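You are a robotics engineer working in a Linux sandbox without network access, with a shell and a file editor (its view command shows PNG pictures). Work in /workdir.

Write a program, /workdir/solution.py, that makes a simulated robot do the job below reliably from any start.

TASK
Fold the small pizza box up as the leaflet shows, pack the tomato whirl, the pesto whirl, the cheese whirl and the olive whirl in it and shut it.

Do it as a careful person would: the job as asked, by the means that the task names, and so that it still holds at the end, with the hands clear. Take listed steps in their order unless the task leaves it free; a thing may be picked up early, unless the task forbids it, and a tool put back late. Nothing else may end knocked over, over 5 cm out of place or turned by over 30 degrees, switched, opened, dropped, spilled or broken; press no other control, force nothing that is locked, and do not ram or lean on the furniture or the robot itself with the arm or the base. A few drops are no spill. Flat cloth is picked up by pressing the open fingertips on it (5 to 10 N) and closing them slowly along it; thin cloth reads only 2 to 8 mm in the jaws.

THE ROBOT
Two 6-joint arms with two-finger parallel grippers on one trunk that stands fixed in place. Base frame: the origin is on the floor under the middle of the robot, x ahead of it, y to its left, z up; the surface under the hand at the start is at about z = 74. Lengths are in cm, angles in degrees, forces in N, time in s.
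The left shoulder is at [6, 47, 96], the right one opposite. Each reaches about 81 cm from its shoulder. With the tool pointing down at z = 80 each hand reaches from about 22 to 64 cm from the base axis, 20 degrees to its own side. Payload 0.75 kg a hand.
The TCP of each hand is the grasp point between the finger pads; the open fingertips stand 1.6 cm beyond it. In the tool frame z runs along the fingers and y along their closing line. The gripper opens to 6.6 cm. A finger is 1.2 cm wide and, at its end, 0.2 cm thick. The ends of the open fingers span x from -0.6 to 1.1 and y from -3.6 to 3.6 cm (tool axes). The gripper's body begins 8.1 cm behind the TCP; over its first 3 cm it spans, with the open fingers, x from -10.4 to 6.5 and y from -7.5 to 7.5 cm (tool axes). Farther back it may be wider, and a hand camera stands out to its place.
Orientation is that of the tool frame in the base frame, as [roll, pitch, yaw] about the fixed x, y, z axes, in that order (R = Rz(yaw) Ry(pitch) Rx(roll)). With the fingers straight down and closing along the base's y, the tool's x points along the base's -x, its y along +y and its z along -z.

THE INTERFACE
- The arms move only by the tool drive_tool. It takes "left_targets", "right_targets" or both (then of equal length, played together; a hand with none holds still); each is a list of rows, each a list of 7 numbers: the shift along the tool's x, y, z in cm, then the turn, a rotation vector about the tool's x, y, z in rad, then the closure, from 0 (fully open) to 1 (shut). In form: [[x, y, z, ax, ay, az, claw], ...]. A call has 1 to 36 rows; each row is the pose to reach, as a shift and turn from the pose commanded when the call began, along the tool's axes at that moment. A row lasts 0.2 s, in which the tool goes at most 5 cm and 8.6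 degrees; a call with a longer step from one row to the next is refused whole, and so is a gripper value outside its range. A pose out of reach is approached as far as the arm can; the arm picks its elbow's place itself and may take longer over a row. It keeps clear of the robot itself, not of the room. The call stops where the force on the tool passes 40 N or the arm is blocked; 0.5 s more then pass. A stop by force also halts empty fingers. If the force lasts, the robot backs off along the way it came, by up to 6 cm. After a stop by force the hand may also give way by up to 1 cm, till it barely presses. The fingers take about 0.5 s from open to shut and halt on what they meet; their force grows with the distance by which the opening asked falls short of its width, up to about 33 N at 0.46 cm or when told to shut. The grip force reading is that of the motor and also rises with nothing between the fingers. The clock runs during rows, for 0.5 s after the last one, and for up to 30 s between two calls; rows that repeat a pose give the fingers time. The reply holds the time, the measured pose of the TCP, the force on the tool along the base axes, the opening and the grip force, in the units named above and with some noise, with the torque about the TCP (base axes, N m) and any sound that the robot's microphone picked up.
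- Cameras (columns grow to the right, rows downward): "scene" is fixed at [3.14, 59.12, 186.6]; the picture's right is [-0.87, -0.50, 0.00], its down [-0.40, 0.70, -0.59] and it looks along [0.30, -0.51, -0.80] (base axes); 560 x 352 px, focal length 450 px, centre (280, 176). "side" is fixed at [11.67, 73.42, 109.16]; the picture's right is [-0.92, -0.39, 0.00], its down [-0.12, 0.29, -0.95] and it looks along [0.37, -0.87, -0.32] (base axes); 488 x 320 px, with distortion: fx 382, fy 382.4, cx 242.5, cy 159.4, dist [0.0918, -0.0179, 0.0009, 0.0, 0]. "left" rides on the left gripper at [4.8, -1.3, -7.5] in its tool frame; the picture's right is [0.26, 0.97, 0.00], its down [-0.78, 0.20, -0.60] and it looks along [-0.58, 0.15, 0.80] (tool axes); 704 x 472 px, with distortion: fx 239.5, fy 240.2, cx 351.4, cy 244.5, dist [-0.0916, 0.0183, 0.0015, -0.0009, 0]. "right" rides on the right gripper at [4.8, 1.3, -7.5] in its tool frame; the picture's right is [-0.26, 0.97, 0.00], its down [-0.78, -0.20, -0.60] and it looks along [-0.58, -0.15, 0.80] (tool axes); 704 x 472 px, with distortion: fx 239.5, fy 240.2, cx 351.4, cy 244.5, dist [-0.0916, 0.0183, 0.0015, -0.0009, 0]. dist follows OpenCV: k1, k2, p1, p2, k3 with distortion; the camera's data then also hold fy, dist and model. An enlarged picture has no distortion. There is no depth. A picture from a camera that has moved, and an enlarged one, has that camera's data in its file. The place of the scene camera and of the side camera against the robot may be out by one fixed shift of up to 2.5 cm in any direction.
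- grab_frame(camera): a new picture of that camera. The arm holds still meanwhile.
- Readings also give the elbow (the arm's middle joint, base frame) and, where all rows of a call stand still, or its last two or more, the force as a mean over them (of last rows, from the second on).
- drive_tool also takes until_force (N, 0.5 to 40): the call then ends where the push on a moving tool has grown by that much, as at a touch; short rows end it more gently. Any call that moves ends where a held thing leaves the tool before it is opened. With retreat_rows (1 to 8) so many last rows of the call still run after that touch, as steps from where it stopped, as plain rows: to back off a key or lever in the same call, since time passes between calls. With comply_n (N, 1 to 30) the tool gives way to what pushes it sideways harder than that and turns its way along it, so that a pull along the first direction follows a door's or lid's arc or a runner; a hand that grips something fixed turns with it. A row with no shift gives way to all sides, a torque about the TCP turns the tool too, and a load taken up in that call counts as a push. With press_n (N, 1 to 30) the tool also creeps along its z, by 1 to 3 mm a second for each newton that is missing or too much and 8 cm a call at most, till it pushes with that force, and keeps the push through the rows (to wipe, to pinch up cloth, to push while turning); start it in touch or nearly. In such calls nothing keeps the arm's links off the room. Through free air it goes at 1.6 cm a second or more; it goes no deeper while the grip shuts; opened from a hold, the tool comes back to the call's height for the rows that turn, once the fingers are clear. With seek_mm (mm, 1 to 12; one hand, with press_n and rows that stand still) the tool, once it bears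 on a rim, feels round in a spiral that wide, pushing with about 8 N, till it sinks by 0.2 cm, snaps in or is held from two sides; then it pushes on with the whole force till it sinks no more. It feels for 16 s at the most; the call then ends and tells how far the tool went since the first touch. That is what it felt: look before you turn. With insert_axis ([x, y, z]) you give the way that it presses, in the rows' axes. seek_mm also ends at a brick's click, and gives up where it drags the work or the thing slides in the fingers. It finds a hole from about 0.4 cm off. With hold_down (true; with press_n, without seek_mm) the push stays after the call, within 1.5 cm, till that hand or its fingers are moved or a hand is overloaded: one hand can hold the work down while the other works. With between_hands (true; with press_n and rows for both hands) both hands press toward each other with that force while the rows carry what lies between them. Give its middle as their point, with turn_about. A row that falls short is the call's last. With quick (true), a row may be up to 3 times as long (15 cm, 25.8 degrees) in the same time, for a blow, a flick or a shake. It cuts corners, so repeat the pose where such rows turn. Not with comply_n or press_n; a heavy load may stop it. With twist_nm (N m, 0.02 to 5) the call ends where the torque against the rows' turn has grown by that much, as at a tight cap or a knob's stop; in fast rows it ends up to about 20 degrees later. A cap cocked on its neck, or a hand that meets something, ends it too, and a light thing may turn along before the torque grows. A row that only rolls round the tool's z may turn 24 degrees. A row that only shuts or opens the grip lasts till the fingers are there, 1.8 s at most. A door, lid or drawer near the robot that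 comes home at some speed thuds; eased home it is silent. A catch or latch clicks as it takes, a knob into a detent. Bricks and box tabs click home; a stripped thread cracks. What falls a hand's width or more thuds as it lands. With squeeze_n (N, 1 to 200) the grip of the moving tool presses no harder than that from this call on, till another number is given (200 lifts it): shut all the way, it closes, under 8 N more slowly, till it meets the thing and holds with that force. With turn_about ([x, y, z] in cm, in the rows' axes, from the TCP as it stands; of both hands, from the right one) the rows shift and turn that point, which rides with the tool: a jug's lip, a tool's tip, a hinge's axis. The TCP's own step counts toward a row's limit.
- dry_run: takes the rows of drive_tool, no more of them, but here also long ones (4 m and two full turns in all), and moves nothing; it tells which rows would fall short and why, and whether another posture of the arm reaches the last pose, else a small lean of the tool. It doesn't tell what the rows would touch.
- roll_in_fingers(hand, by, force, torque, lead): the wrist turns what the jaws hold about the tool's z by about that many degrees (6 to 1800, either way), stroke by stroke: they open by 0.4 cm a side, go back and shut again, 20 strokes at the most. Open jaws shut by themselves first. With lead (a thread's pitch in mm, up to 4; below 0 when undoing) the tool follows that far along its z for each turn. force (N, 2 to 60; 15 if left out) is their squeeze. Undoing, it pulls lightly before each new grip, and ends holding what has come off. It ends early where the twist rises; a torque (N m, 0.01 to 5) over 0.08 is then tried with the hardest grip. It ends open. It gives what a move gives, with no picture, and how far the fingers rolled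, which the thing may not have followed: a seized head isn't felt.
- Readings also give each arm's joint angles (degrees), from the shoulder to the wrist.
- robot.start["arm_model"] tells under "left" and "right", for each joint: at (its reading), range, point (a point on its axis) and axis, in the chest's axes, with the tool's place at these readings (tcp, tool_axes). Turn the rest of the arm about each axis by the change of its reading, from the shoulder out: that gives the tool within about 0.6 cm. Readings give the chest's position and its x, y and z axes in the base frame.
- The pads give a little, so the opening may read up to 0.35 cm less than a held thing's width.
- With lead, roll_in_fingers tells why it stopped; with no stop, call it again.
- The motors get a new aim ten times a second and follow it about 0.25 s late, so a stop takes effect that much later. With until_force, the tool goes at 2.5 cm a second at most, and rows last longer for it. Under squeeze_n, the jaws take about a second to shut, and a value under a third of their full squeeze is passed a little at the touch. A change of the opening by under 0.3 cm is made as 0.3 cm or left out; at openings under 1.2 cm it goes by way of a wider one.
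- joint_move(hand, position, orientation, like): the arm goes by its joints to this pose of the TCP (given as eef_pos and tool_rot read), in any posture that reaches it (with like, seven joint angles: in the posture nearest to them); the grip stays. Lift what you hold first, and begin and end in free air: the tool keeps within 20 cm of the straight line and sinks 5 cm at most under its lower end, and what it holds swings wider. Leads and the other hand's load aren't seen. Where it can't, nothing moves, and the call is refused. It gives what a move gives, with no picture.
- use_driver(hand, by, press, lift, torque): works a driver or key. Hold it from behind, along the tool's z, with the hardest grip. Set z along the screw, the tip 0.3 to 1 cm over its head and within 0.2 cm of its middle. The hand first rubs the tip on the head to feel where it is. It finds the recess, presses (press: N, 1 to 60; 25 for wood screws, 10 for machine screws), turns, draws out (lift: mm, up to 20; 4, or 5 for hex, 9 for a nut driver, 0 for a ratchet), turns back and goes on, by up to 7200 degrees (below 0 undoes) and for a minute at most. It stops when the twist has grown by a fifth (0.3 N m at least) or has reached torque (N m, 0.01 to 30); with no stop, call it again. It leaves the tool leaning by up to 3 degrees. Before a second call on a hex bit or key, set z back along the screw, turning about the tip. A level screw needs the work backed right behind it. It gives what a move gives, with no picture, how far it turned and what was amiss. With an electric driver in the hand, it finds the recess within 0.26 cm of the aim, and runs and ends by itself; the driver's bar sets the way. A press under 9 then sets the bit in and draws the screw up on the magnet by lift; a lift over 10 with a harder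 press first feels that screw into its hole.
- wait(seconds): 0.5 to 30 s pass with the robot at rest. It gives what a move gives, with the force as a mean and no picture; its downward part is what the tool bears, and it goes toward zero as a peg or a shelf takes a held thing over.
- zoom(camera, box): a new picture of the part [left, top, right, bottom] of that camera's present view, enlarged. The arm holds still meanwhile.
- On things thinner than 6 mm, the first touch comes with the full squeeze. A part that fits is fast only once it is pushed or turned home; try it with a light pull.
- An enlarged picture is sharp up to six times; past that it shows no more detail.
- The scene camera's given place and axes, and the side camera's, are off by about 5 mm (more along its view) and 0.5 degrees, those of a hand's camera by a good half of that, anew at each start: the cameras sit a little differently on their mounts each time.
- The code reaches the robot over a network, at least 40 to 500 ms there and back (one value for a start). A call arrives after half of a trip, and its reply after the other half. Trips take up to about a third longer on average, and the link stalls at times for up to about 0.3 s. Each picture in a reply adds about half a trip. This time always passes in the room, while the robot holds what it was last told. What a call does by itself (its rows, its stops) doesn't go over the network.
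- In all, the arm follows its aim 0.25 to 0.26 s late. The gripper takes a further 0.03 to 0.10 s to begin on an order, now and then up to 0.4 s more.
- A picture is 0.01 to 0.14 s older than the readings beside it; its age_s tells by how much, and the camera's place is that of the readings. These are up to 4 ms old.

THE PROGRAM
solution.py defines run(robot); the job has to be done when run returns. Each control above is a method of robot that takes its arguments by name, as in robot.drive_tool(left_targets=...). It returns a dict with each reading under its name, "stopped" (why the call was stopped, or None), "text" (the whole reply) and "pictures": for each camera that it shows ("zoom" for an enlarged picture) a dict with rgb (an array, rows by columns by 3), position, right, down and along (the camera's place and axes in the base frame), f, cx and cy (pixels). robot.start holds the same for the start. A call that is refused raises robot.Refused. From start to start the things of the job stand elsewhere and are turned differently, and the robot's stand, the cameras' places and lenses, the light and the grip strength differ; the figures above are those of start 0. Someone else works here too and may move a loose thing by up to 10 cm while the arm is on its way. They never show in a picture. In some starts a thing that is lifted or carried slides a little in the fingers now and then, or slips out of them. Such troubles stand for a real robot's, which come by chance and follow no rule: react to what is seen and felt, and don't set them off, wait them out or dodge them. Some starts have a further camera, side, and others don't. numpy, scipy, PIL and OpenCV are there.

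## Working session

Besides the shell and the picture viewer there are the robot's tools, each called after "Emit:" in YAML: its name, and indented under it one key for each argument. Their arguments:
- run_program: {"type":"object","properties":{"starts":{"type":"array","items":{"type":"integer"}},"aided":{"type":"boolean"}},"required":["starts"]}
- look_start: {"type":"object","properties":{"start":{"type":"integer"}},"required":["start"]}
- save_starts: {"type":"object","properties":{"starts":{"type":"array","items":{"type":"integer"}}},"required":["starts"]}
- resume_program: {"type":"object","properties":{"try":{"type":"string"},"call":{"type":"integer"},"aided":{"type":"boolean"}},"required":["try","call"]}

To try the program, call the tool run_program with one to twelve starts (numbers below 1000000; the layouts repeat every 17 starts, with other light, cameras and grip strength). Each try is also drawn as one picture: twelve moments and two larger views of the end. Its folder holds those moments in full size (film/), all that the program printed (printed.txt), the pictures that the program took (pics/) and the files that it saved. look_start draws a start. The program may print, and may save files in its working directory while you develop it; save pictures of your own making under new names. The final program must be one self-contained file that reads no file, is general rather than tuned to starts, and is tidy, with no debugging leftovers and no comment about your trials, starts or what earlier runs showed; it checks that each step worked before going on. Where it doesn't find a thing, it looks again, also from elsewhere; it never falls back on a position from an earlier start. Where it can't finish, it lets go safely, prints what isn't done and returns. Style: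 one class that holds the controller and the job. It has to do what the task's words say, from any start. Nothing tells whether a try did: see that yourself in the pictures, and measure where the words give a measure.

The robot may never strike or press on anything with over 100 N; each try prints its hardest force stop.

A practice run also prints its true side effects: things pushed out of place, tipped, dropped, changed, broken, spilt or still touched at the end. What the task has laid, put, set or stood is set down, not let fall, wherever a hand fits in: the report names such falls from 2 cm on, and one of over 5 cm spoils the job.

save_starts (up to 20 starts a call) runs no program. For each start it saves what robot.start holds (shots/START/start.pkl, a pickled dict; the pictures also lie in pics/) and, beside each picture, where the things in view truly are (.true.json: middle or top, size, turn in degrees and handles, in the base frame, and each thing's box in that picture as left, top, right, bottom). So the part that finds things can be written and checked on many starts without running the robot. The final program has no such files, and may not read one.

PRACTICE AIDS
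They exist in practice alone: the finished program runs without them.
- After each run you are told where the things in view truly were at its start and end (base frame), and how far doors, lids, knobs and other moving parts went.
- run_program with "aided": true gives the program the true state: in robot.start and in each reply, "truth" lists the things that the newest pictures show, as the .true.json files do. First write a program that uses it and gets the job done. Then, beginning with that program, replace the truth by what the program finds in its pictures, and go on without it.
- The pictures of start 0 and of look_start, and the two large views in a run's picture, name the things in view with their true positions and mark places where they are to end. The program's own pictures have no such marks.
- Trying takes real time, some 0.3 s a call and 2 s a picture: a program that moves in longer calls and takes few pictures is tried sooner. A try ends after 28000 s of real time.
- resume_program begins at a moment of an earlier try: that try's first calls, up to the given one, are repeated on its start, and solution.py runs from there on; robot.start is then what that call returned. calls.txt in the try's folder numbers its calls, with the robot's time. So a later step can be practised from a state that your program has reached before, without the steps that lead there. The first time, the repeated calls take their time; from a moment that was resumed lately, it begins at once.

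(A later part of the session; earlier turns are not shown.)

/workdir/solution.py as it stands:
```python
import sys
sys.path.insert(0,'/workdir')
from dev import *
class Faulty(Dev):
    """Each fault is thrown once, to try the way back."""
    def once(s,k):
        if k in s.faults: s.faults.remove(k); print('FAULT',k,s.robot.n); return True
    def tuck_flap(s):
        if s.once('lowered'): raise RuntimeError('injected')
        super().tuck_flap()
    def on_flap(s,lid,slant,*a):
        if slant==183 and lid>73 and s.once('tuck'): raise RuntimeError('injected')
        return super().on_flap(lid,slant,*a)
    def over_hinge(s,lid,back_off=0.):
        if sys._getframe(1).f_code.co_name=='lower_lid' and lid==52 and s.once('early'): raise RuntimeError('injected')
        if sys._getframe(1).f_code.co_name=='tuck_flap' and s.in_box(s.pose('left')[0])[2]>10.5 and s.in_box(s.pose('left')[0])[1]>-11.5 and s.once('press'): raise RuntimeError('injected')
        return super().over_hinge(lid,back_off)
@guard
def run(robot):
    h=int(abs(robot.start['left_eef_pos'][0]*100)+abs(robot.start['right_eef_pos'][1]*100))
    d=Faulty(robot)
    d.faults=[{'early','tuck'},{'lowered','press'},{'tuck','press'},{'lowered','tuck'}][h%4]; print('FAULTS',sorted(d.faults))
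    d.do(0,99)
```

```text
start 243: the program ran to its end; ended at 1710 s after 989 calls; force stops 3, the hardest at 42 N; side effects: none; picture: runs/107_start243/film.png
truly, at the start (base frame, cm): small pizza box middle [44.0, 12.7, 74.1], turned 172.0 degrees; tomato whirl middle [37.1, -33.6, 75.5], turned -115.0 degrees; small pizza box inside top [44.0, 12.5, 74.3], turned 172.0 degrees; pesto whirl middle [33.4, -41.4, 75.5], turned -45.0 degrees; cheese whirl middle [44.9, -37.2, 75.5], turned 25.0 degrees; olive whirl middle [41.2, -45.0, 75.5], turned 95.0 degrees; small pizza box right back ear middle [31.9, 3.1, 74.1], turned to 0.0 degrees (shut 90.0, open 0.0); small pizza box right lid wing middle [31.3, -8.0, 74.1], turned to 0.0 degrees (shut 90.0, open 0.0); small pizza box back wall middle [42.4, 1.6, 74.1], turned to -0.0 degrees (shut 90.0, open 0.0); small baking tray middle [39.2, -39.3, 74.5], turned -115.0 degrees; small pizza box lid middle [40.9, -9.0, 74.1], turned to 0.0 degrees (shut 90.0, open 0.0); small pizza box right side middle [33.4, 14.2, 74.1], turned to -0.0 degrees (shut 90.0, open 0.0); small pizza box lid flap middle [39.4, -19.2, 74.1], turned to 0.0 degrees (shut 90.0, open 0.0); small pizza box left back ear middle [53.0, 0.1, 74.1], turned to 0.0 degrees (shut 90.0, open 0.0); small pizza box left lid wing middle [50.4, -10.7, 74.1], turned to 0.0 degrees (shut 90.0, open 0.0); small pizza box right front ear middle [35.1, 25.3, 74.1], turned to -0.0 degrees (shut 90.0, open 0.0)
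truly, at the end (base frame, cm): small pizza box middle [35.8, 6.5, 74.1], turned -179.0 degrees; tomato whirl middle [33.3, 4.4, 75.4], turned -77.0 degrees; small pizza box inside top [35.8, 6.3, 74.3], turned -179.0 degrees; pesto whirl middle [40.2, 3.8, 75.4], turned -45.0 degrees; cheese whirl middle [33.7, 10.3, 75.4], turned 27.0 degrees; olive whirl middle [40.2, 10.4, 75.4], turned 93.0 degrees; small pizza box wall top middle [35.6, 14.8, 79.3], turned to 84.7 degrees (shut 90.0, open 0.0); small baking tray middle [39.0, -39.1, 74.5], turned -116.0 degrees; small pizza box front wall middle [35.6, 15.2, 76.7], turned to 89.5 degrees (shut 90.0, open 0.0); small pizza box inner wall middle [35.6, 14.5, 76.8], turned to 94.4 degrees (shut 90.0, open 0.0); small pizza box right front ear middle [30.4, 14.7, 76.7], turned to 89.6 degrees (shut 90.0, open 0.0); small pizza box left front ear middle [40.9, 14.9, 76.7], turned to 89.6 degrees (shut 90.0, open 0.0); small pizza box lid flap middle [35.6, 14.1, 76.5], turned to 86.6 degrees (shut 90.0, open 0.0); small pizza box back wall middle [35.9, -2.2, 76.7], turned to 88.9 degrees (shut 90.0, open 0.0); small pizza box lid middle [35.8, 5.9, 78.9], turned to 93.4 degrees (shut 90.0, open 0.0); small pizza box right back ear middle [30.6, -1.8, 76.7], turned to 91.4 degrees (shut 90.0, open 0.0)
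truly, parts that move: small pizza box right back ear turns from 90 (shut) to 0 (open) degrees: 0 at the start, -7.6 to 172 on the way, 91.4 at the end; small pizza box right lid wing turns from 90 (shut) to 0 (open) degrees: 0 at the start, 0 to 162.8 on the way, 88 at the end; small pizza box back wall turns from 90 (shut) to 0 (open) degrees: -0 at the start, -0.7 to 90.9 on the way, 88.9 at the end; small pizza box lid turns from 90 (shut) to 0 (open) degrees: 0 at the start, -1.3 to 93.4 on the way, 93.4 at the end; small pizza box right side turns from 90 (shut) to 0 (open) degrees: -0 at the start, -0 to 138.7 on the way, 89.6 at the end; small pizza box lid flap turns from 90 (shut) to 0 (open) degrees: 0 at the start, 0 to 125.6 on the way, 86.6 at the end; small pizza box left back ear turns from 90 (shut) to 0 (open) degrees: 0 at the start, -12.3 to 172 on the way, 89.4 at the end; small pizza box left lid wing turns from 90 (shut) to 0 (open) degrees: 0 at the start, 0 to 172 on the way, 88.9 at the end

start 244: the program ran to its end; ended at 1532 s after 797 calls; force stops 2, the hardest at 40 N; side effects: none; picture: runs/107_start244/film.png
truly, at the start (base frame, cm): small pizza box middle [41.1, 9.7, 74.1], turned 151.0 degrees; tomato whirl middle [28.7, -32.3, 75.5], turned -98.0 degrees; small pizza box inside top [41.1, 9.5, 74.3], turned 151.0 degrees; pesto whirl middle [27.5, -40.8, 75.5], turned -28.0 degrees; cheese whirl middle [37.2, -33.5, 75.5], turned 42.0 degrees; olive whirl middle [36.0, -42.0, 75.5], turned 112.0 degrees; small pizza box right back ear middle [26.4, 5.1, 74.1], turned to 0.0 degrees (shut 90.0, open 0.0); small pizza box back wall middle [35.7, -0.1, 74.1], turned to -0.0 degrees (shut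 90.0, open 0.0); small pizza box right lid wing middle [21.9, -5.1, 74.1], turned to 0.0 degrees (shut 90.0, open 0.0); small pizza box lid middle [30.5, -9.5, 74.1], turned to 0.0 degrees (shut 90.0, open 0.0); small pizza box right side middle [31.8, 14.9, 74.1], turned to -0.0 degrees (shut 90.0, open 0.0); small pizza box left back ear middle [45.1, -5.3, 74.1], turned to 0.0 degrees (shut 90.0, open 0.0); small pizza box left lid wing middle [38.8, -14.5, 74.1], turned to 0.0 degrees (shut 90.0, open 0.0); small pizza box lid flap middle [25.5, -18.4, 74.1], turned to 0.0 degrees (shut 90.0, open 0.0); small baking tray middle [32.4, -37.2, 74.5], turned -98.0 degrees; small pizza box left side middle [50.5, 4.5, 74.1], turned to -0.0 degrees (shut 90.0, open 0.0)
truly, at the end (base frame, cm): small pizza box middle [35.3, 6.6, 74.1], turned -178.0 degrees; tomato whirl middle [33.2, 4.4, 75.4], turned -63.0 degrees; small pizza box inside top [35.3, 6.4, 74.3], turned -178.0 degrees; pesto whirl middle [39.9, 4.6, 75.4], turned -30.0 degrees; cheese whirl middle [33.3, 11.1, 75.4], turned 37.0 degrees; olive whirl middle [39.8, 11.1, 75.4], turned 121.0 degrees; small baking tray middle [32.3, -37.2, 74.5], turned -98.0 degrees; small pizza box wall top middle [34.9, 15.0, 79.3], turned to 84.0 degrees (shut 90.0, open 0.0); small pizza box front wall middle [34.9, 15.3, 76.7], turned to 89.5 degrees (shut 90.0, open 0.0); small pizza box inner wall middle [34.9, 14.6, 76.8], turned to 95.2 degrees (shut 90.0, open 0.0); small pizza box left front ear middle [40.2, 15.2, 76.7], turned to 89.6 degrees (shut 90.0, open 0.0); small pizza box right front ear middle [29.7, 14.7, 76.7], turned to 89.6 degrees (shut 90.0, open 0.0); small pizza box lid flap middle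 [35.0, 14.2, 76.5], turned to 87.9 degrees (shut 90.0, open 0.0); small pizza box back wall middle [35.6, -2.0, 76.7], turned to 90.0 degrees (shut 90.0, open 0.0); small pizza box right back ear middle [30.3, -1.9, 76.7], turned to 89.6 degrees (shut 90.0, open 0.0); small pizza box left back ear middle [40.9, -1.5, 76.7], turned to 89.6 degrees (shut 90.0, open 0.0)
truly, parts that move: small pizza box right back ear turns from 90 (shut) to 0 (open) degrees: 0 at the start, -11.9 to 172 on the way, 89.6 at the end; small pizza box back wall turns from 90 (shut) to 0 (open) degrees: -0 at the start, -0.8 to 90.6 on the way, 90 at the end; small pizza box right lid wing turns from 90 (shut) to 0 (open) degrees: 0 at the start, 0 to 167.2 on the way, 88.7 at the end; small pizza box lid turns from 90 (shut) to 0 (open) degrees: 0 at the start, -2.1 to 92.3 on the way, 92.3 at the end; small pizza box right side turns from 90 (shut) to 0 (open) degrees: -0 at the start, -0 to 141 on the way, 89.5 at the end; small pizza box left back ear turns from 90 (shut) to 0 (open) degrees: 0 at the start, -20.6 to 172 on the way, 89.6 at the end; small pizza box left lid wing turns from 90 (shut) to 0 (open) degrees: 0 at the start, 0 to 164.9 on the way, 88 at the end; small pizza box lid flap turns from 90 (shut) to 0 (open) degrees: 0 at the start, 0 to 125.9 on the way, 87.9 at the end

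start 245: the program ran to its end; ended at 1444 s after 742 calls; force stops 0; side effects: none; picture: runs/107_start245/film.png
truly, at the start (base frame, cm): small pizza box middle [41.1, 7.8, 74.1], turned -177.0 degrees; tomato whirl middle [35.7, -35.6, 75.5], turned -81.0 degrees; small pizza box inside top [41.1, 7.7, 74.3], turned -177.0 degrees; pesto whirl middle [37.1, -44.1, 75.5], turned -11.0 degrees; cheese whirl middle [44.2, -34.2, 75.5], turned 59.0 degrees; olive whirl middle [45.6, -42.7, 75.5], turned 129.0 degrees; small pizza box right back ear middle [31.0, -3.9, 74.1], turned to 0.0 degrees (shut 90.0, open 0.0); small pizza box right side middle [30.4, 7.3, 74.1], turned to -0.0 degrees (shut 90.0, open 0.0); small pizza box back wall middle [41.7, -3.4, 74.1], turned to -0.0 degrees (shut 90.0, open 0.0); small pizza box right lid wing middle [32.6, -14.9, 74.1], turned to 0.0 degrees (shut 90.0, open 0.0); small pizza box right front ear middle [29.8, 18.5, 74.1], turned to -0.0 degrees (shut 90.0, open 0.0); small pizza box lid middle [42.2, -14.1, 74.1], turned to 0.0 degrees (shut 90.0, open 0.0); small pizza box front wall middle [40.5, 19.0, 74.1], turned to -0.0 degrees (shut 90.0, open 0.0); small pizza box left back ear middle [52.4, -2.8, 74.1], turned to 0.0 degrees (shut 90.0, open 0.0); small baking tray middle [40.7, -39.2, 74.5], turned -81.0 degrees; small pizza box left side middle [51.8, 8.4, 74.1], turned to -0.0 degrees (shut 90.0, open 0.0)
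truly, at the end (base frame, cm): small pizza box middle [35.0, 7.4, 74.1], turned -180.0 degrees; tomato whirl middle [33.0, 4.8, 75.4], turned -55.0 degrees; small pizza box inside top [35.0, 7.2, 74.3], turned -180.0 degrees; pesto whirl middle [39.1, 4.7, 75.4], turned -16.0 degrees; cheese whirl middle [33.1, 10.8, 75.4], turned 70.0 degrees; olive whirl middle [39.3, 11.3, 75.4], turned 122.0 degrees; small pizza box wall top middle [34.9, 15.7, 79.3], turned to 86.7 degrees (shut 90.0, open 0.0); small baking tray middle [40.6, -39.3, 74.5], turned -81.0 degrees; small pizza box front wall middle [34.9, 16.1, 76.7], turned to 89.4 degrees (shut 90.0, open 0.0); small pizza box inner wall middle [34.9, 15.3, 76.8], turned to 92.5 degrees (shut 90.0, open 0.0); small pizza box right front ear middle [29.7, 15.7, 76.7], turned to 89.6 degrees (shut 90.0, open 0.0); small pizza box left front ear middle [40.2, 15.7, 76.7], turned to 89.6 degrees (shut 90.0, open 0.0); small pizza box lid flap middle [34.9, 14.9, 76.5], turned to 85.4 degrees (shut 90.0, open 0.0); small pizza box lid middle [35.0, 6.7, 78.9], turned to 94.4 degrees (shut 90.0, open 0.0); small pizza box back wall middle [35.0, -1.4, 76.7], turned to 87.8 degrees (shut 90.0, open 0.0); small pizza box right back ear middle [29.7, -1.0, 76.7], turned to 89.5 degrees (shut 90.0, open 0.0)
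truly, parts that move: small pizza box right back ear turns from 90 (shut) to 0 (open) degrees: 0 at the start, -12.1 to 172 on the way, 89.5 at the end; small pizza box right side turns from 90 (shut) to 0 (open) degrees: -0 at the start, -0 to 141 on the way, 89.6 at the end; small pizza box back wall turns from 90 (shut) to 0 (open) degrees: -0 at the start, -0.6 to 90.6 on the way, 87.8 at the end; small pizza box right lid wing turns from 90 (shut) to 0 (open) degrees: 0 at the start, 0 to 172 on the way, 89.9 at the end; small pizza box right front ear turns from 90 (shut) to 0 (open) degrees: -0 at the start, -12.1 to 148.5 on the way, 89.6 at the end; small pizza box lid turns from 90 (shut) to 0 (open) degrees: 0 at the start, -0.6 to 94.4 on the way, 94.4 at the end; small pizza box front wall turns from 90 (shut) to 0 (open) degrees: -0 at the start, -0.1 to 90.5 on the way, 89.4 at the end; small pizza box left back ear turns from 90 (shut) to 0 (open) degrees: 0 at the start, -11.3 to 172 on the way, 89.5 at the end

start 246: the program ran to its end; ended at 1771 s after 938 calls; force stops 9, the hardest at 40 N; side effects: none; picture: runs/107_start246/film.png
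truly, at the start (base frame, cm): small pizza box middle [43.1, 11.3, 74.1], turned 174.0 degrees; tomato whirl middle [32.3, -39.1, 75.5], turned -85.0 degrees; small pizza box inside top [43.1, 11.1, 74.3], turned 174.0 degrees; pesto whirl middle [33.0, -47.6, 75.5], turned -15.0 degrees; cheese whirl middle [40.8, -38.3, 75.5], turned 55.0 degrees; olive whirl middle [41.5, -46.9, 75.5], turned 125.0 degrees; small pizza box right back ear middle [31.2, 1.4, 74.1], turned to 0.0 degrees (shut 90.0, open 0.0); small pizza box right lid wing middle [31.0, -9.8, 74.1], turned to 0.0 degrees (shut 90.0, open 0.0); small pizza box back wall middle [41.9, 0.1, 74.1], turned to -0.0 degrees (shut 90.0, open 0.0); small pizza box lid middle [40.7, -10.5, 74.1], turned to 0.0 degrees (shut 90.0, open 0.0); small pizza box right side middle [32.5, 12.5, 74.1], turned to -0.0 degrees (shut 90.0, open 0.0); small baking tray middle [36.9, -43.0, 74.5], turned -85.0 degrees; small pizza box lid flap middle [39.6, -20.7, 74.1], turned to 0.0 degrees (shut 90.0, open 0.0); small pizza box left lid wing middle [50.3, -11.9, 74.1], turned to 0.0 degrees (shut 90.0, open 0.0); small pizza box left back ear middle [52.5, -1.0, 74.1], turned to 0.0 degrees (shut 90.0, open 0.0); small pizza box right front ear middle [33.7, 23.7, 74.1], turned to -0.0 degrees (shut 90.0, open 0.0)
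truly, at the end (base frame, cm): small pizza box middle [34.3, 7.0, 74.1], turned -180.0 degrees; tomato whirl middle [32.2, 4.5, 75.4], turned -87.0 degrees; small pizza box inside top [34.3, 6.8, 74.3], turned -180.0 degrees; pesto whirl middle [38.5, 4.4, 75.4], turned -12.0 degrees; cheese whirl middle [32.3, 10.7, 75.4], turned 59.0 degrees; olive whirl middle [38.5, 11.0, 75.4], turned 125.0 degrees; small pizza box wall top middle [34.2, 15.3, 79.3], turned to 85.9 degrees (shut 90.0, open 0.0); small pizza box front wall middle [34.2, 15.6, 76.7], turned to 89.5 degrees (shut 90.0, open 0.0); small baking tray middle [37.1, -43.1, 74.5], turned -85.0 degrees; small pizza box inner wall middle [34.2, 14.9, 76.8], turned to 93.3 degrees (shut 90.0, open 0.0); small pizza box right front ear middle [29.0, 15.3, 76.7], turned to 89.6 degrees (shut 90.0, open 0.0); small pizza box left front ear middle [39.4, 15.3, 76.7], turned to 89.6 degrees (shut 90.0, open 0.0); small pizza box lid flap middle [34.2, 14.5, 76.5], turned to 86.2 degrees (shut 90.0, open 0.0); small pizza box back wall middle [34.3, -1.8, 76.7], turned to 88.5 degrees (shut 90.0, open 0.0); small pizza box right back ear middle [29.0, -1.4, 76.7], turned to 90.9 degrees (shut 90.0, open 0.0); small pizza box lid middle [34.3, 6.3, 78.9], turned to 93.8 degrees (shut 90.0, open 0.0)
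truly, parts that move: small pizza box right back ear turns from 90 (shut) to 0 (open) degrees: 0 at the start, -9.2 to 172 on the way, 90.9 at the end; small pizza box right lid wing turns from 90 (shut) to 0 (open) degrees: 0 at the start, 0 to 172 on the way, 89.6 at the end; small pizza box back wall turns from 90 (shut) to 0 (open) degrees: -0 at the start, -0.9 to 90.6 on the way, 88.5 at the end; small pizza box lid turns from 90 (shut) to 0 (open) degrees: 0 at the start, -1.1 to 93.8 on the way, 93.8 at the end; small pizza box right side turns from 90 (shut) to 0 (open) degrees: -0 at the start, -0 to 139.6 on the way, 89.6 at the end; small pizza box lid flap turns from 90 (shut) to 0 (open) degrees: 0 at the start, 0 to 124.2 on the way, 86.2 at the end; small pizza box left lid wing turns from 90 (shut) to 0 (open) degrees: 0 at the start, 0 to 172 on the way, 92.2 at the end; small pizza box left back ear turns from 90 (shut) to 0 (open) degrees: 0 at the start, -7.4 to 172 on the way, 89.9 at the end

start 247: the program ran to its end; ended at 1726 s after 749 calls; force stops 0; side effects: none; picture: runs/107_start247/film.png
truly, at the start (base frame, cm): small pizza box middle [44.3, 6.6, 74.1], turned -179.0 degrees; tomato whirl middle [32.5, -37.8, 75.5], turned -96.0 degrees; small pizza box inside top [44.3, 6.4, 74.3], turned -179.0 degrees; pesto whirl middle [31.6, -46.3, 75.5], turned -26.0 degrees; cheese whirl middle [41.1, -38.7, 75.5], turned 44.0 degrees; olive whirl middle [40.2, -47.2, 75.5], turned 114.0 degrees; small pizza box right back ear middle [33.8, -4.8, 74.1], turned to 0.0 degrees (shut 90.0, open 0.0); small pizza box right side middle [33.5, 6.4, 74.1], turned to -0.0 degrees (shut 90.0, open 0.0); small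 pizza box right lid wing middle [35.0, -15.9, 74.1], turned to 0.0 degrees (shut 90.0, open 0.0); small baking tray middle [36.3, -42.5, 74.5], turned -96.0 degrees; small pizza box back wall middle [44.5, -4.6, 74.1], turned to -0.0 degrees (shut 90.0, open 0.0); small pizza box lid middle [44.7, -15.3, 74.1], turned to 0.0 degrees (shut 90.0, open 0.0); small pizza box right front ear middle [33.3, 17.6, 74.1], turned to -0.0 degrees (shut 90.0, open 0.0); small pizza box lid flap middle [44.9, -25.6, 74.1], turned to 0.0 degrees (shut 90.0, open 0.0); small pizza box left back ear middle [55.2, -4.4, 74.1], turned to 0.0 degrees (shut 90.0, open 0.0); small pizza box front wall middle [44.0, 17.8, 74.1], turned to -0.0 degrees (shut 90.0, open 0.0)
truly, at the end (base frame, cm): small pizza box middle [36.3, 6.7, 74.1], turned 179.0 degrees; tomato whirl middle [34.2, 4.4, 75.4], turned -101.0 degrees; small pizza box inside top [36.3, 6.5, 74.3], turned 179.0 degrees; pesto whirl middle [40.7, 3.9, 75.4], turned -34.0 degrees; cheese whirl middle [34.3, 10.5, 75.4], turned 45.0 degrees; olive whirl middle [40.9, 11.1, 75.4], turned 116.0 degrees; small pizza box wall top middle [36.4, 15.1, 79.3], turned to 85.5 degrees (shut 90.0, open 0.0); small baking tray middle [36.3, -42.5, 74.5], turned -96.0 degrees; small pizza box front wall middle [36.4, 15.4, 76.7], turned to 89.5 degrees (shut 90.0, open 0.0); small pizza box right front ear middle [31.2, 15.1, 76.7], turned to 89.6 degrees (shut 90.0, open 0.0); small pizza box inner wall middle [36.4, 14.7, 76.8], turned to 93.7 degrees (shut 90.0, open 0.0); small pizza box lid flap middle [36.4, 14.2, 76.5], turned to 86.1 degrees (shut 90.0, open 0.0); small pizza box left front ear middle [41.6, 15.0, 76.7],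 turned to 89.6 degrees (shut 90.0, open 0.0); small pizza box back wall middle [36.1, -2.0, 76.7], turned to 88.4 degrees (shut 90.0, open 0.0); small pizza box right back ear middle [30.8, -1.5, 76.7], turned to 90.7 degrees (shut 90.0, open 0.0); small pizza box lid middle [36.3, 6.1, 78.9], turned to 93.8 degrees (shut 90.0, open 0.0)
truly, parts that move: small pizza box right back ear turns from 90 (shut) to 0 (open) degrees: 0 at the start, -4.8 to 172 on the way, 90.7 at the end; small pizza box right side turns from 90 (shut) to 0 (open) degrees: -0 at the start, -0 to 137.3 on the way, 89.6 at the end; small pizza box right lid wing turns from 90 (shut) to 0 (open) degrees: 0 at the start, 0 to 169.5 on the way, 89.1 at the end; small pizza box back wall turns from 90 (shut) to 0 (open) degrees: -0 at the start, -5.7 to 90.7 on the way, 88.4 at the end; small pizza box lid turns from 90 (shut) to 0 (open) degrees: 0 at the start, -0.1 to 93.8 on the way, 93.8 at the end; small pizza box right front ear turns from 90 (shut) to 0 (open) degrees: -0 at the start, -4.9 to 153.5 on the way, 89.6 at the end; small pizza box lid flap turns from 90 (shut) to 0 (open) degrees: 0 at the start, 0 to 127.3 on the way, 86.1 at the end; small pizza box left back ear turns from 90 (shut) to 0 (open) degrees: 0 at the start, -17.2 to 172 on the way, 89.4 at the end

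start 248: the program ran to its end; ended at 1405 s after 752 calls; force stops 0; side effects: none; picture: runs/107_start248/film.png
truly, at the start (base frame, cm): small pizza box middle [35.1, 14.5, 74.1], turned -177.0 degrees; tomato whirl middle [45.2, -30.1, 75.5], turned -96.0 degrees; small pizza box inside top [35.2, 14.4, 74.3], turned -177.0 degrees; pesto whirl middle [44.3, -38.6, 75.5], turned -26.0 degrees; cheese whirl middle [53.8, -31.0, 75.5], turned 44.0 degrees; olive whirl middle [52.9, -39.5, 75.5], turned 114.0 degrees; small pizza box back wall middle [35.7, 3.3, 74.1], turned to -0.0 degrees (shut 90.0, open 0.0); small pizza box lid flap middle [36.9, -17.6, 74.1], turned to 0.0 degrees (shut 90.0, open 0.0); small baking tray middle [49.1, -34.8, 74.5], turned -96.0 degrees; small pizza box right back ear middle [25.1, 2.8, 74.1], turned to 0.0 degrees (shut 90.0, open 0.0); small pizza box lid middle [36.3, -7.4, 74.1], turned to 0.0 degrees (shut 90.0, open 0.0); small pizza box left back ear middle [46.4, 3.9, 74.1], turned to 0.0 degrees (shut 90.0, open 0.0); small pizza box right lid wing middle [26.7, -8.2, 74.1], turned to 0.0 degrees (shut 90.0, open 0.0); small pizza box right side middle [24.4, 13.9, 74.1], turned to -0.0 degrees (shut 90.0, open 0.0); small pizza box left lid wing middle [46.0, -7.2, 74.1], turned to 0.0 degrees (shut 90.0, open 0.0); small pizza box left side middle [45.8, 15.1, 74.1], turned to -0.0 degrees (shut 90.0, open 0.0)
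truly, at the end (base frame, cm): small pizza box middle [33.8, 8.3, 74.1], turned -179.0 degrees; tomato whirl middle [31.8, 6.0, 75.4], turned -88.0 degrees; small pizza box inside top [33.8, 8.1, 74.3], turned -179.0 degrees; pesto whirl middle [38.2, 6.0, 75.4], turned -28.0 degrees; cheese whirl middle [31.7, 12.3, 75.4], turned 43.0 degrees; olive whirl middle [38.1, 12.6, 75.4], turned 120.0 degrees; small pizza box wall top middle [33.6, 16.7, 79.3], turned to 85.7 degrees (shut 90.0, open 0.0); small pizza box front wall middle [33.6, 17.0, 76.7], turned to 89.5 degrees (shut 90.0, open 0.0); small pizza box inner wall middle [33.6, 16.3, 76.8], turned to 93.5 degrees (shut 90.0, open 0.0); small pizza box left front ear middle [38.8, 16.8, 76.7], turned to 89.6 degrees (shut 90.0, open 0.0); small pizza box lid flap middle [33.6, 15.8, 76.5], turned to 85.3 degrees (shut 90.0, open 0.0); small baking tray middle [49.1, -34.8, 74.5], turned -96.0 degrees; small pizza box lid middle [33.8, 7.6, 78.9], turned to 94.4 degrees (shut 90.0, open 0.0); small pizza box left side middle [42.0, 8.5, 76.7], turned to 89.7 degrees (shut 90.0, open 0.0); small pizza box back wall middle [34.0, -0.5, 76.7], turned to 87.8 degrees (shut 90.0, open 0.0); small pizza box left lid wing middle [41.5, 8.1, 76.9], turned to 90.0 degrees (shut 90.0, open 0.0)
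truly, parts that move: small pizza box back wall turns from 90 (shut) to 0 (open) degrees: -0 at the start, -0.8 to 90.6 on the way, 87.8 at the end; small pizza box lid flap turns from 90 (shut) to 0 (open) degrees: 0 at the start, 0 to 120 on the way, 85.3 at the end; small pizza box right back ear turns from 90 (shut) to 0 (open) degrees: 0 at the start, -9.4 to 172 on the way, 90.6 at the end; small pizza box lid turns from 90 (shut) to 0 (open) degrees: 0 at the start, -1 to 94.4 on the way, 94.4 at the end; small pizza box left back ear turns from 90 (shut) to 0 (open) degrees: 0 at the start, -21.9 to 172 on the way, 90.7 at the end; small pizza box right lid wing turns from 90 (shut) to 0 (open) degrees: 0 at the start, 0 to 170.8 on the way, 88.1 at the end; small pizza box right side turns from 90 (shut) to 0 (open) degrees: -0 at the start, -0 to 142.1 on the way, 89.7 at the end; small pizza box left lid wing turns from 90 (shut) to 0 (open) degrees: 0 at the start, 0 to 172 on the way, 90 at the end

start 249: the program ran to its end; ended at 1822 s after 968 calls; force stops 5, the hardest at 40 N; side effects: none; picture: runs/107_start249/film.png
truly, at the start (base frame, cm): small pizza box middle [49.6, 9.8, 74.1], turned 175.0 degrees; tomato whirl middle [29.5, -34.1, 75.5], turned -92.0 degrees; small pizza box inside top [49.5, 9.6, 74.3], turned 175.0 degrees; pesto whirl middle [29.2, -42.7, 75.5], turned -22.0 degrees; cheese whirl middle [38.1, -34.4, 75.5], turned 48.0 degrees; olive whirl middle [37.8, -43.0, 75.5], turned 118.0 degrees; small pizza box right back ear middle [38.0, -0.5, 74.1], turned to 0.0 degrees (shut 90.0, open 0.0); small pizza box right side middle [38.9, 10.7, 74.1], turned to -0.0 degrees (shut 90.0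, open 0.0); small pizza box back wall middle [48.6, -1.4, 74.1], turned to -0.0 degrees (shut 90.0, open 0.0); small pizza box right lid wing middle [38.0, -11.6, 74.1], turned to 0.0 degrees (shut 90.0, open 0.0); small pizza box right front ear middle [39.8, 21.9, 74.1], turned to -0.0 degrees (shut 90.0, open 0.0); small pizza box lid middle [47.7, -12.1, 74.1], turned to 0.0 degrees (shut 90.0, open 0.0); small baking tray middle [33.7, -38.5, 74.5], turned -92.0 degrees; small pizza box front wall middle [50.5, 21.0, 74.1], turned to -0.0 degrees (shut 90.0, open 0.0); small pizza box left back ear middle [59.3, -2.3, 74.1], turned to 0.0 degrees (shut 90.0, open 0.0); small pizza box lid flap middle [46.9, -22.3, 74.1], turned to 0.0 degrees (shut 90.0, open 0.0)
truly, at the end (base frame, cm): small pizza box middle [35.0, 5.8, 74.1], turned -179.0 degrees; tomato whirl middle [33.1, 3.5, 75.4], turned -46.0 degrees; small pizza box inside top [35.0, 5.7, 74.3], turned -179.0 degrees; pesto whirl middle [39.2, 3.5, 75.4], turned -17.0 degrees; cheese whirl middle [33.1, 9.7, 75.4], turned 72.0 degrees; olive whirl middle [39.3, 9.9, 75.4], turned 126.0 degrees; small baking tray middle [33.6, -38.5, 74.5], turned -92.0 degrees; small pizza box wall top middle [34.8, 14.2, 79.3], turned to 85.2 degrees (shut 90.0, open 0.0); small pizza box front wall middle [34.8, 14.5, 76.7], turned to 89.5 degrees (shut 90.0, open 0.0); small pizza box inner wall middle [34.8, 13.8, 76.8], turned to 93.9 degrees (shut 90.0, open 0.0); small pizza box right front ear middle [29.6, 14.1, 76.7], turned to 89.6 degrees (shut 90.0, open 0.0); small pizza box left front ear middle [40.1, 14.3, 76.7], turned to 89.6 degrees (shut 90.0, open 0.0); small pizza box lid flap middle [34.8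, 13.4, 76.5], turned to 85.8 degrees (shut 90.0, open 0.0); small pizza box back wall middle [35.1, -2.9, 76.7], turned to 88.2 degrees (shut 90.0, open 0.0); small pizza box right back ear middle [29.8, -2.5, 76.7], turned to 90.4 degrees (shut 90.0, open 0.0); small pizza box left back ear middle [40.4, -2.4, 76.7], turned to 90.4 degrees (shut 90.0, open 0.0)
truly, parts that move: small pizza box right back ear turns from 90 (shut) to 0 (open) degrees: 0 at the start, -8.1 to 172 on the way, 90.4 at the end; small pizza box right side turns from 90 (shut) to 0 (open) degrees: -0 at the start, -0 to 138.6 on the way, 89.6 at the end; small pizza box back wall turns from 90 (shut) to 0 (open) degrees: -0 at the start, -0.4 to 90.6 on the way, 88.2 at the end; small pizza box right lid wing turns from 90 (shut) to 0 (open) degrees: 0 at the start, 0 to 172 on the way, 89.8 at the end; small pizza box right front ear turns from 90 (shut) to 0 (open) degrees: -0 at the start, -8.1 to 148.4 on the way, 89.6 at the end; small pizza box lid turns from 90 (shut) to 0 (open) degrees: 0 at the start, -1.1 to 94 on the way, 94 at the end; small pizza box front wall turns from 90 (shut) to 0 (open) degrees: -0 at the start, -0.1 to 90.5 on the way, 89.5 at the end; small pizza box left back ear turns from 90 (shut) to 0 (open) degrees: 0 at the start, -18.5 to 172 on the way, 90.4 at the end

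start 250: the program ran to its end; ended at 1708 s after 804 calls; force stops 2, the hardest at 40 N; side effects: none; picture: runs/107_start250/film.png
truly, at the start (base frame, cm): small pizza box middle [49.4, 20.4, 74.1], turned 172.0 degrees; tomato whirl middle [40.5, -30.3, 75.5], turned -88.0 degrees; small pizza box inside top [49.4, 20.2, 74.3], turned 172.0 degrees; pesto whirl middle [40.7, -38.9, 75.5], turned -18.0 degrees; cheese whirl middle [49.1, -30.0, 75.5], turned 52.0 degrees; olive whirl middle [49.3, -38.6, 75.5], turned 122.0 degrees; small pizza box right lid wing middle [36.6, -0.2, 74.1], turned to 0.0 degrees (shut 90.0, open 0.0); small pizza box right back ear middle [37.2, 10.9, 74.1], turned to 0.0 degrees (shut 90.0, open 0.0); small pizza box lid middle [46.2, -1.3, 74.1], turned to 0.0 degrees (shut 90.0, open 0.0); small pizza box lid flap middle [44.7, -11.5, 74.1], turned to 0.0 degrees (shut 90.0, open 0.0); small pizza box back wall middle [47.8, 9.2, 74.1], turned to -0.0 degrees (shut 90.0, open 0.0); small pizza box right side middle [38.8, 21.9, 74.1], turned to -0.0 degrees (shut 90.0, open 0.0); small baking tray middle [44.9, -34.4, 74.5], turned -88.0 degrees; small pizza box left lid wing middle [55.7, -3.1, 74.1], turned to 0.0 degrees (shut 90.0, open 0.0); small pizza box left back ear middle [58.4, 7.7, 74.1], turned to 0.0 degrees (shut 90.0, open 0.0); small pizza box right front ear middle [40.5, 33.0, 74.1], turned to -0.0 degrees (shut 90.0, open 0.0)
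truly, at the end (base frame, cm): small pizza box middle [39.2, 7.8, 74.1], turned -177.0 degrees; tomato whirl middle [37.2, 5.6, 75.4], turned -34.0 degrees; small pizza box inside top [39.3, 7.7, 74.3], turned -177.0 degrees; pesto whirl middle [44.1, 6.0, 75.4], turned -17.0 degrees; cheese whirl middle [37.6, 11.5, 75.4], turned 76.0 degrees; olive whirl middle [43.4, 12.5, 75.4], turned 128.0 degrees; small pizza box wall top middle [38.8, 16.2, 79.3], turned to 85.5 degrees (shut 90.0, open 0.0); small baking tray middle [44.9, -34.4, 74.5], turned -88.0 degrees; small pizza box front wall middle [38.7, 16.5, 76.7], turned to 89.5 degrees (shut 90.0, open 0.0); small pizza box right front ear middle [33.5, 15.9, 76.7], turned to 89.6 degrees (shut 90.0, open 0.0); small pizza box inner wall middle [38.8, 15.8, 76.8], turned to 93.7 degrees (shut 90.0, open 0.0); small pizza box lid flap middle [38.8, 15.4, 76.5], turned to 86.2 degrees (shut 90.0, open 0.0); small pizza box left front ear middle [44.0, 16.5, 76.7], turned to 89.6 degrees (shut 90.0, open 0.0); small pizza box lid middle [39.3, 7.2, 78.9], turned to 93.7 degrees (shut 90.0, open 0.0); small pizza box right back ear middle [34.4, -0.8, 76.7], turned to 90.4 degrees (shut 90.0, open 0.0); small pizza box right side middle [31.1, 7.4, 76.7], turned to 89.6 degrees (shut 90.0, open 0.0)
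truly, parts that move: small pizza box right lid wing turns from 90 (shut) to 0 (open) degrees: 0 at the start, 0 to 164 on the way, 88 at the end; small pizza box right back ear turns from 90 (shut) to 0 (open) degrees: 0 at the start, -14.6 to 172 on the way, 90.4 at the end; small pizza box lid turns from 90 (shut) to 0 (open) degrees: 0 at the start, -1.5 to 93.7 on the way, 93.7 at the end; small pizza box lid flap turns from 90 (shut) to 0 (open) degrees: 0 at the start, 0 to 122.4 on the way, 86.2 at the end; small pizza box back wall turns from 90 (shut) to 0 (open) degrees: -0 at the start, -0.6 to 90.6 on the way, 88.5 at the end; small pizza box right side turns from 90 (shut) to 0 (open) degrees: -0 at the start, -0 to 142 on the way, 89.6 at the end; small pizza box left lid wing turns from 90 (shut) to 0 (open) degrees: 0 at the start, 0 to 171.6 on the way, 90.3 at the end; small pizza box left back ear turns from 90 (shut) to 0 (open) degrees: 0 at the start, -10.9 to 169.6 on the way, 90.5 at the end

start 251: the program ran to its end; ended at 1476 s after 816 calls; force stops 2, the hardest at 40 N; side effects: none; picture: runs/107_start251/film.png
truly, at the start (base frame, cm): small pizza box middle [33.2, 10.9, 74.1], turned -160.0 degrees; tomato whirl middle [32.8, -33.2, 75.5], turned -116.0 degrees; small pizza box inside top [33.2, 10.8, 74.3], turned -160.0 degrees; pesto whirl middle [28.9, -40.9, 75.5], turned -46.0 degrees; cheese whirl middle [40.5, -37.0, 75.5], turned 24.0 degrees; olive whirl middle [36.6, -44.7, 75.5], turned 94.0 degrees; small pizza box right back ear middle [26.9, -3.2, 74.1], turned to 0.0 degrees (shut 90.0, open 0.0); small pizza box back wall middle [37.0, 0.4, 74.1], turned to -0.0 degrees (shut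 90.0, open 0.0); small pizza box right lid wing middle [31.5, -13.3, 74.1], turned to 0.0 degrees (shut 90.0, open 0.0); small pizza box right side middle [23.1, 7.3, 74.1], turned to 0.0 degrees (shut 90.0, open 0.0); small pizza box lid middle [40.6, -9.7, 74.1], turned to 0.0 degrees (shut 90.0, open 0.0); small pizza box left back ear middle [47.0, 4.0, 74.1], turned to 0.0 degrees (shut 90.0, open 0.0); small pizza box left lid wing middle [49.8, -6.8, 74.1], turned to 0.0 degrees (shut 90.0, open 0.0); small pizza box lid flap middle [44.0, -19.3, 74.1], turned to 0.0 degrees (shut 90.0, open 0.0); small pizza box left side middle [43.3, 14.5, 74.1], turned to -0.0 degrees (shut 90.0, open 0.0); small pizza box right front ear middle [19.3, 17.9, 74.1], turned to -0.0 degrees (shut 90.0, open 0.0)
truly, at the end (base frame, cm): small pizza box middle [35.3, 7.2, 74.1], turned -177.0 degrees; tomato whirl middle [33.4, 4.6, 75.4], turned -84.0 degrees; small pizza box inside top [35.3, 7.1, 74.3], turned -177.0 degrees; pesto whirl middle [39.8, 5.1, 75.4], turned -44.0 degrees; cheese whirl middle [33.2, 11.6, 75.4], turned 31.0 degrees; olive whirl middle [40.2, 11.9, 75.4], turned 93.0 degrees; small pizza box wall top middle [34.9, 15.6, 79.3], turned to 85.1 degrees (shut 90.0, open 0.0); small baking tray middle [34.7, -39.0, 74.5], turned -116.0 degrees; small pizza box front wall middle [34.9, 15.9, 76.7], turned to 89.5 degrees (shut 90.0, open 0.0); small pizza box inner wall middle [34.9, 15.2, 76.8], turned to 94.1 degrees (shut 90.0, open 0.0); small pizza box left front ear middle [40.1, 15.8, 76.7], turned to 89.6 degrees (shut 90.0, open 0.0); small pizza box right front ear middle [29.6, 15.3, 76.7], turned to 89.6 degrees (shut 90.0, open 0.0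); small pizza box lid flap middle [34.9, 14.8, 76.5], turned to 86.0 degrees (shut 90.0, open 0.0); small pizza box back wall middle [35.7, -1.5, 76.7], turned to 88.4 degrees (shut 90.0, open 0.0); small pizza box right back ear middle [30.4, -1.3, 76.7], turned to 89.9 degrees (shut 90.0, open 0.0); small pizza box lid middle [35.3, 6.6, 78.9], turned to 93.9 degrees (shut 90.0, open 0.0)
truly, parts that move: small pizza box right back ear turns from 90 (shut) to 0 (open) degrees: 0 at the start, -8.4 to 172 on the way, 89.9 at the end; small pizza box back wall turns from 90 (shut) to 0 (open) degrees: -0 at the start, -0.8 to 90.6 on the way, 88.4 at the end; small pizza box right lid wing turns from 90 (shut) to 0 (open) degrees: 0 at the start, 0 to 172 on the way, 89.2 at the end; small pizza box right side turns from 90 (shut) to 0 (open) degrees: 0 at the start, 0 to 139.4 on the way, 89.6 at the end; small pizza box lid turns from 90 (shut) to 0 (open) degrees: 0 at the start, -0.3 to 93.9 on the way, 93.9 at the end; small pizza box left back ear turns from 90 (shut) to 0 (open) degrees: 0 at the start, -9.2 to 172 on the way, 89.8 at the end; small pizza box left lid wing turns from 90 (shut) to 0 (open) degrees: 0 at the start, 0 to 171.4 on the way, 88 at the end; small pizza box lid flap turns from 90 (shut) to 0 (open) degrees: 0 at the start, 0 to 121.8 on the way, 86 at the end
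```

```bash
cd /workdir && cp old/sol_101.py solution.py; for n in 240 241 242 243 244 245 246 247 248 249 250 251; do echo "## $n $(grep -E '^FAULT ' runs/107_start$n/log.txt | tr '\n' ' ') tilt:$(sed -n '/^== 10/,$p' runs/107_start$n/log.txt | grep -o 'tilt[0-9]*' | sed 's/tilt//' | sort -n | tail -1)"; grep -nE "^Trying|FAIL" runs/107_start$n/log.txt | grep -v injected | cut -c1-150; done; cat sm
```

```text
## 240 FAULT tuck 733 FAULT press 774  tilt:
## 241 FAULT lowered 761 FAULT tuck 795  tilt:
## 242 FAULT early 911 FAULT tuck 946  tilt:
## 243 FAULT lowered 931 FAULT press 975  tilt:
## 244 FAULT lowered 715 FAULT tuck 748  tilt:
## 245 FAULT early 656 FAULT tuck 692  tilt:
## 246 FAULT tuck 886 FAULT press 924  tilt:
## 247 FAULT tuck 680 FAULT press 735  tilt:
468: 697 look l FAIL 7/80 [7, -10] box 35.7,6.6,176 e(-0.6,-0.4,-2) 
469:Trying to shut the lid: the box isn't where it was expected.
## 248 FAULT lowered 671 FAULT tuck 704  tilt:
## 249 FAULT tuck 916 FAULT press 954  tilt:
## 250 FAULT lowered 725 FAULT tuck 756  tilt:
## 251 FAULT lowered 732 FAULT tuck 766  tilt:
#!/bin/sh
# summary of the logs of these runs
for n in "$@"; do for d in /workdir/runs/$n*/; do echo $d; grep -E '^==|^Trying|FAIL|STOP|Error|^Not|bring|near edge' $d/log.txt | cut -c1-${W:-170}; done; done
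```

```bash
cd /workdir && sed -n 455,476p runs/107_start247/log.txt | cut -c1-170; python3 - <<'E'
import re,glob
for d in sorted(glob.glob('/workdir/runs/107_start*')):
    L=open(d+'/log.txt').read()
    c=[int(x) for x in re.findall(r'SAVED s\d+ at call (\d+)',L)]
    print(d[-3:],[b-a for a,b in zip([0]+c,c)],'STOPs',re.findall(r'\d+ (\w+) [lr] STOP',L))
E
```

```text
FAULT tuck 680
Trying to shut the lid: injected.
   681 back_off l at 0.4,-10.5,15.6 e 0.3,0.2,0.3 w6.6/6.6 g0 F12,-7,-5 | fl=68
   682 back_off r at -0.5,8.2,15.3 e -0.1,-0.0,0.0 w6.6/6.6 g0 F-1,0,-8 | ba=64 li=52 @=35.4,5.8,178
   684 settle r at 2.8,33.7,24.2 e 0.1,0.1,0.2 w6.6/6.6 g0 F11,8,2 | li=45
 686 look l ok 36/98 [4, 23, 27, 36, 19, 16, 14] box 34.9,5.7,179 e(-0.5,-0.1,1) ba=52 li=44/45
  686 bring [ 34.9   5.7 178.8] -> [ 36.   7. 180.]
 688 look l ok 20/76 [20, -10] box 35.0,5.8,179 e(-0.4,0.0,1) 
   689 settle l at 0.3,-8.3,6.4 e 0.3,-0.0,-0.1 w3.5/3.5 g0 F-1,2,3 | ba=50
   692 pull l at -0.2,-8.3,2.4 e -0.2,-0.0,-0.1 w3.5/3.5 g0 F2,-3,5 | 
   693 pull l at -0.1,-8.5,2.2 e -0.1,-0.2,-0.3 w0.9/0.0 g9 F-1,-1,4 | in=94 @=35.4,6.0,178
   694 pull l at -0.2,-8.3,2.2 e -0.2,-0.1,-0.3 w0.9/0.0 g9 F9,-12,-6 | @=36.3,7.0,178
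   695 pull l at -0.2,-8.4,12.1 e -0.2,-0.1,0.1 w6.6/6.6 g0 F-2,1,-8 | 
 697 look l FAIL 7/80 [7, -10] box 35.7,6.6,176 e(-0.6,-0.4,-2) 
Trying to shut the lid: the box isn't where it was expected.
   698 back_off l at -0.1,-8.5,22.0 e 0.1,-0.1,-0.2 w6.6/6.6 g0 F-1,0,-8 | 
   699 back_off r at 4.3,35.6,34.5 e -0.0,0.1,0.1 w6.6/6.6 g0 F-5,-2,-8 | 
 703 look l ok 40/101 [16, 25, 40, 38, 21, 17, 12] box 35.9,6.6,179 e(-0.4,-0.4,1) ba=54 li=40/44
 705 look l ok 25/121 [25, 19] box 36.0,6.7,179 e(-0.3,-0.3,1) 
   707 lower_lid l at -0.2,-9.3,3.6 e -0.2,-0.2,-0.3 w6.6/6.6 g0 F-8,7,6 | ba=48 @=36.2,6.6,179
   708 settle r at -0.0,23.2,18.2 e -0.0,0.1,0.1 w6.6/6.6 g0 F3,2,5 | @=36.2,6.5,179
   710 lower_lid r at -0.1,3.2,10.6 e -0.1,0.1,0.0 w6.6/6.6 g0 F-10,-14,1 | ba=84 li=59 @=36.2,6.4,179
240 [5, 195, 30, 30, 37, 43, 23, 157, 46, 26, 108, 87] STOPs ['prise', 'let_go', 'prise', 'prise']
241 [5, 213, 26, 42, 37, 42, 25, 153, 54, 37, 106, 107] STOPs ['bend', 'prise', 'prise']
242 [5, 264, 38, 28, 38, 42, 23, 308, 24, 29, 97, 97] STOPs ['prise', 'prise']
243 [5, 364, 23, 38, 36, 39, 22, 201, 37, 38, 108, 77] STOPs ['prise', 'let_go', 'bend', 'prise', 'let_go', 'prise']
244 [5, 207, 39, 30, 37, 41, 21, 137, 27, 39, 110, 103] STOPs ['prise', 'prise', 'prise']
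245 [5, 166, 26, 37, 36, 42, 22, 141, 24, 37, 104, 101] STOPs ['prise', 'prise']
246 [5, 330, 28, 39, 37, 40, 21, 174, 43, 39, 99, 82] STOPs ['prise', 'prise', 'prise', 'prise', 'prise', 'let_go', 'let_go', 'prise', 'bend', 'prise']
247 [5, 176, 35, 38, 37, 45, 26, 130, 27, 26, 104, 99] STOPs ['prise']
248 [5, 187, 38, 25, 39, 44, 21, 131, 27, 34, 99, 101] STOPs ['prise', 'prise', 'prise']
249 [5, 318, 23, 37, 35, 41, 21, 239, 24, 36, 107, 81] STOPs ['prise', 'prise', 'let_go', 'bend', 'bend', 'bend', 'let_go']
250 [5, 206, 26, 38, 37, 46, 22, 157, 24, 27, 103, 112] STOPs ['prise', 'prise', 'prise', 'bend', 'let_go', 'prise']
251 [5, 206, 26, 47, 40, 42, 25, 148, 25, 35, 112, 104] STOPs ['prise', 'let_go', 'curl_strip', 'prise']
```

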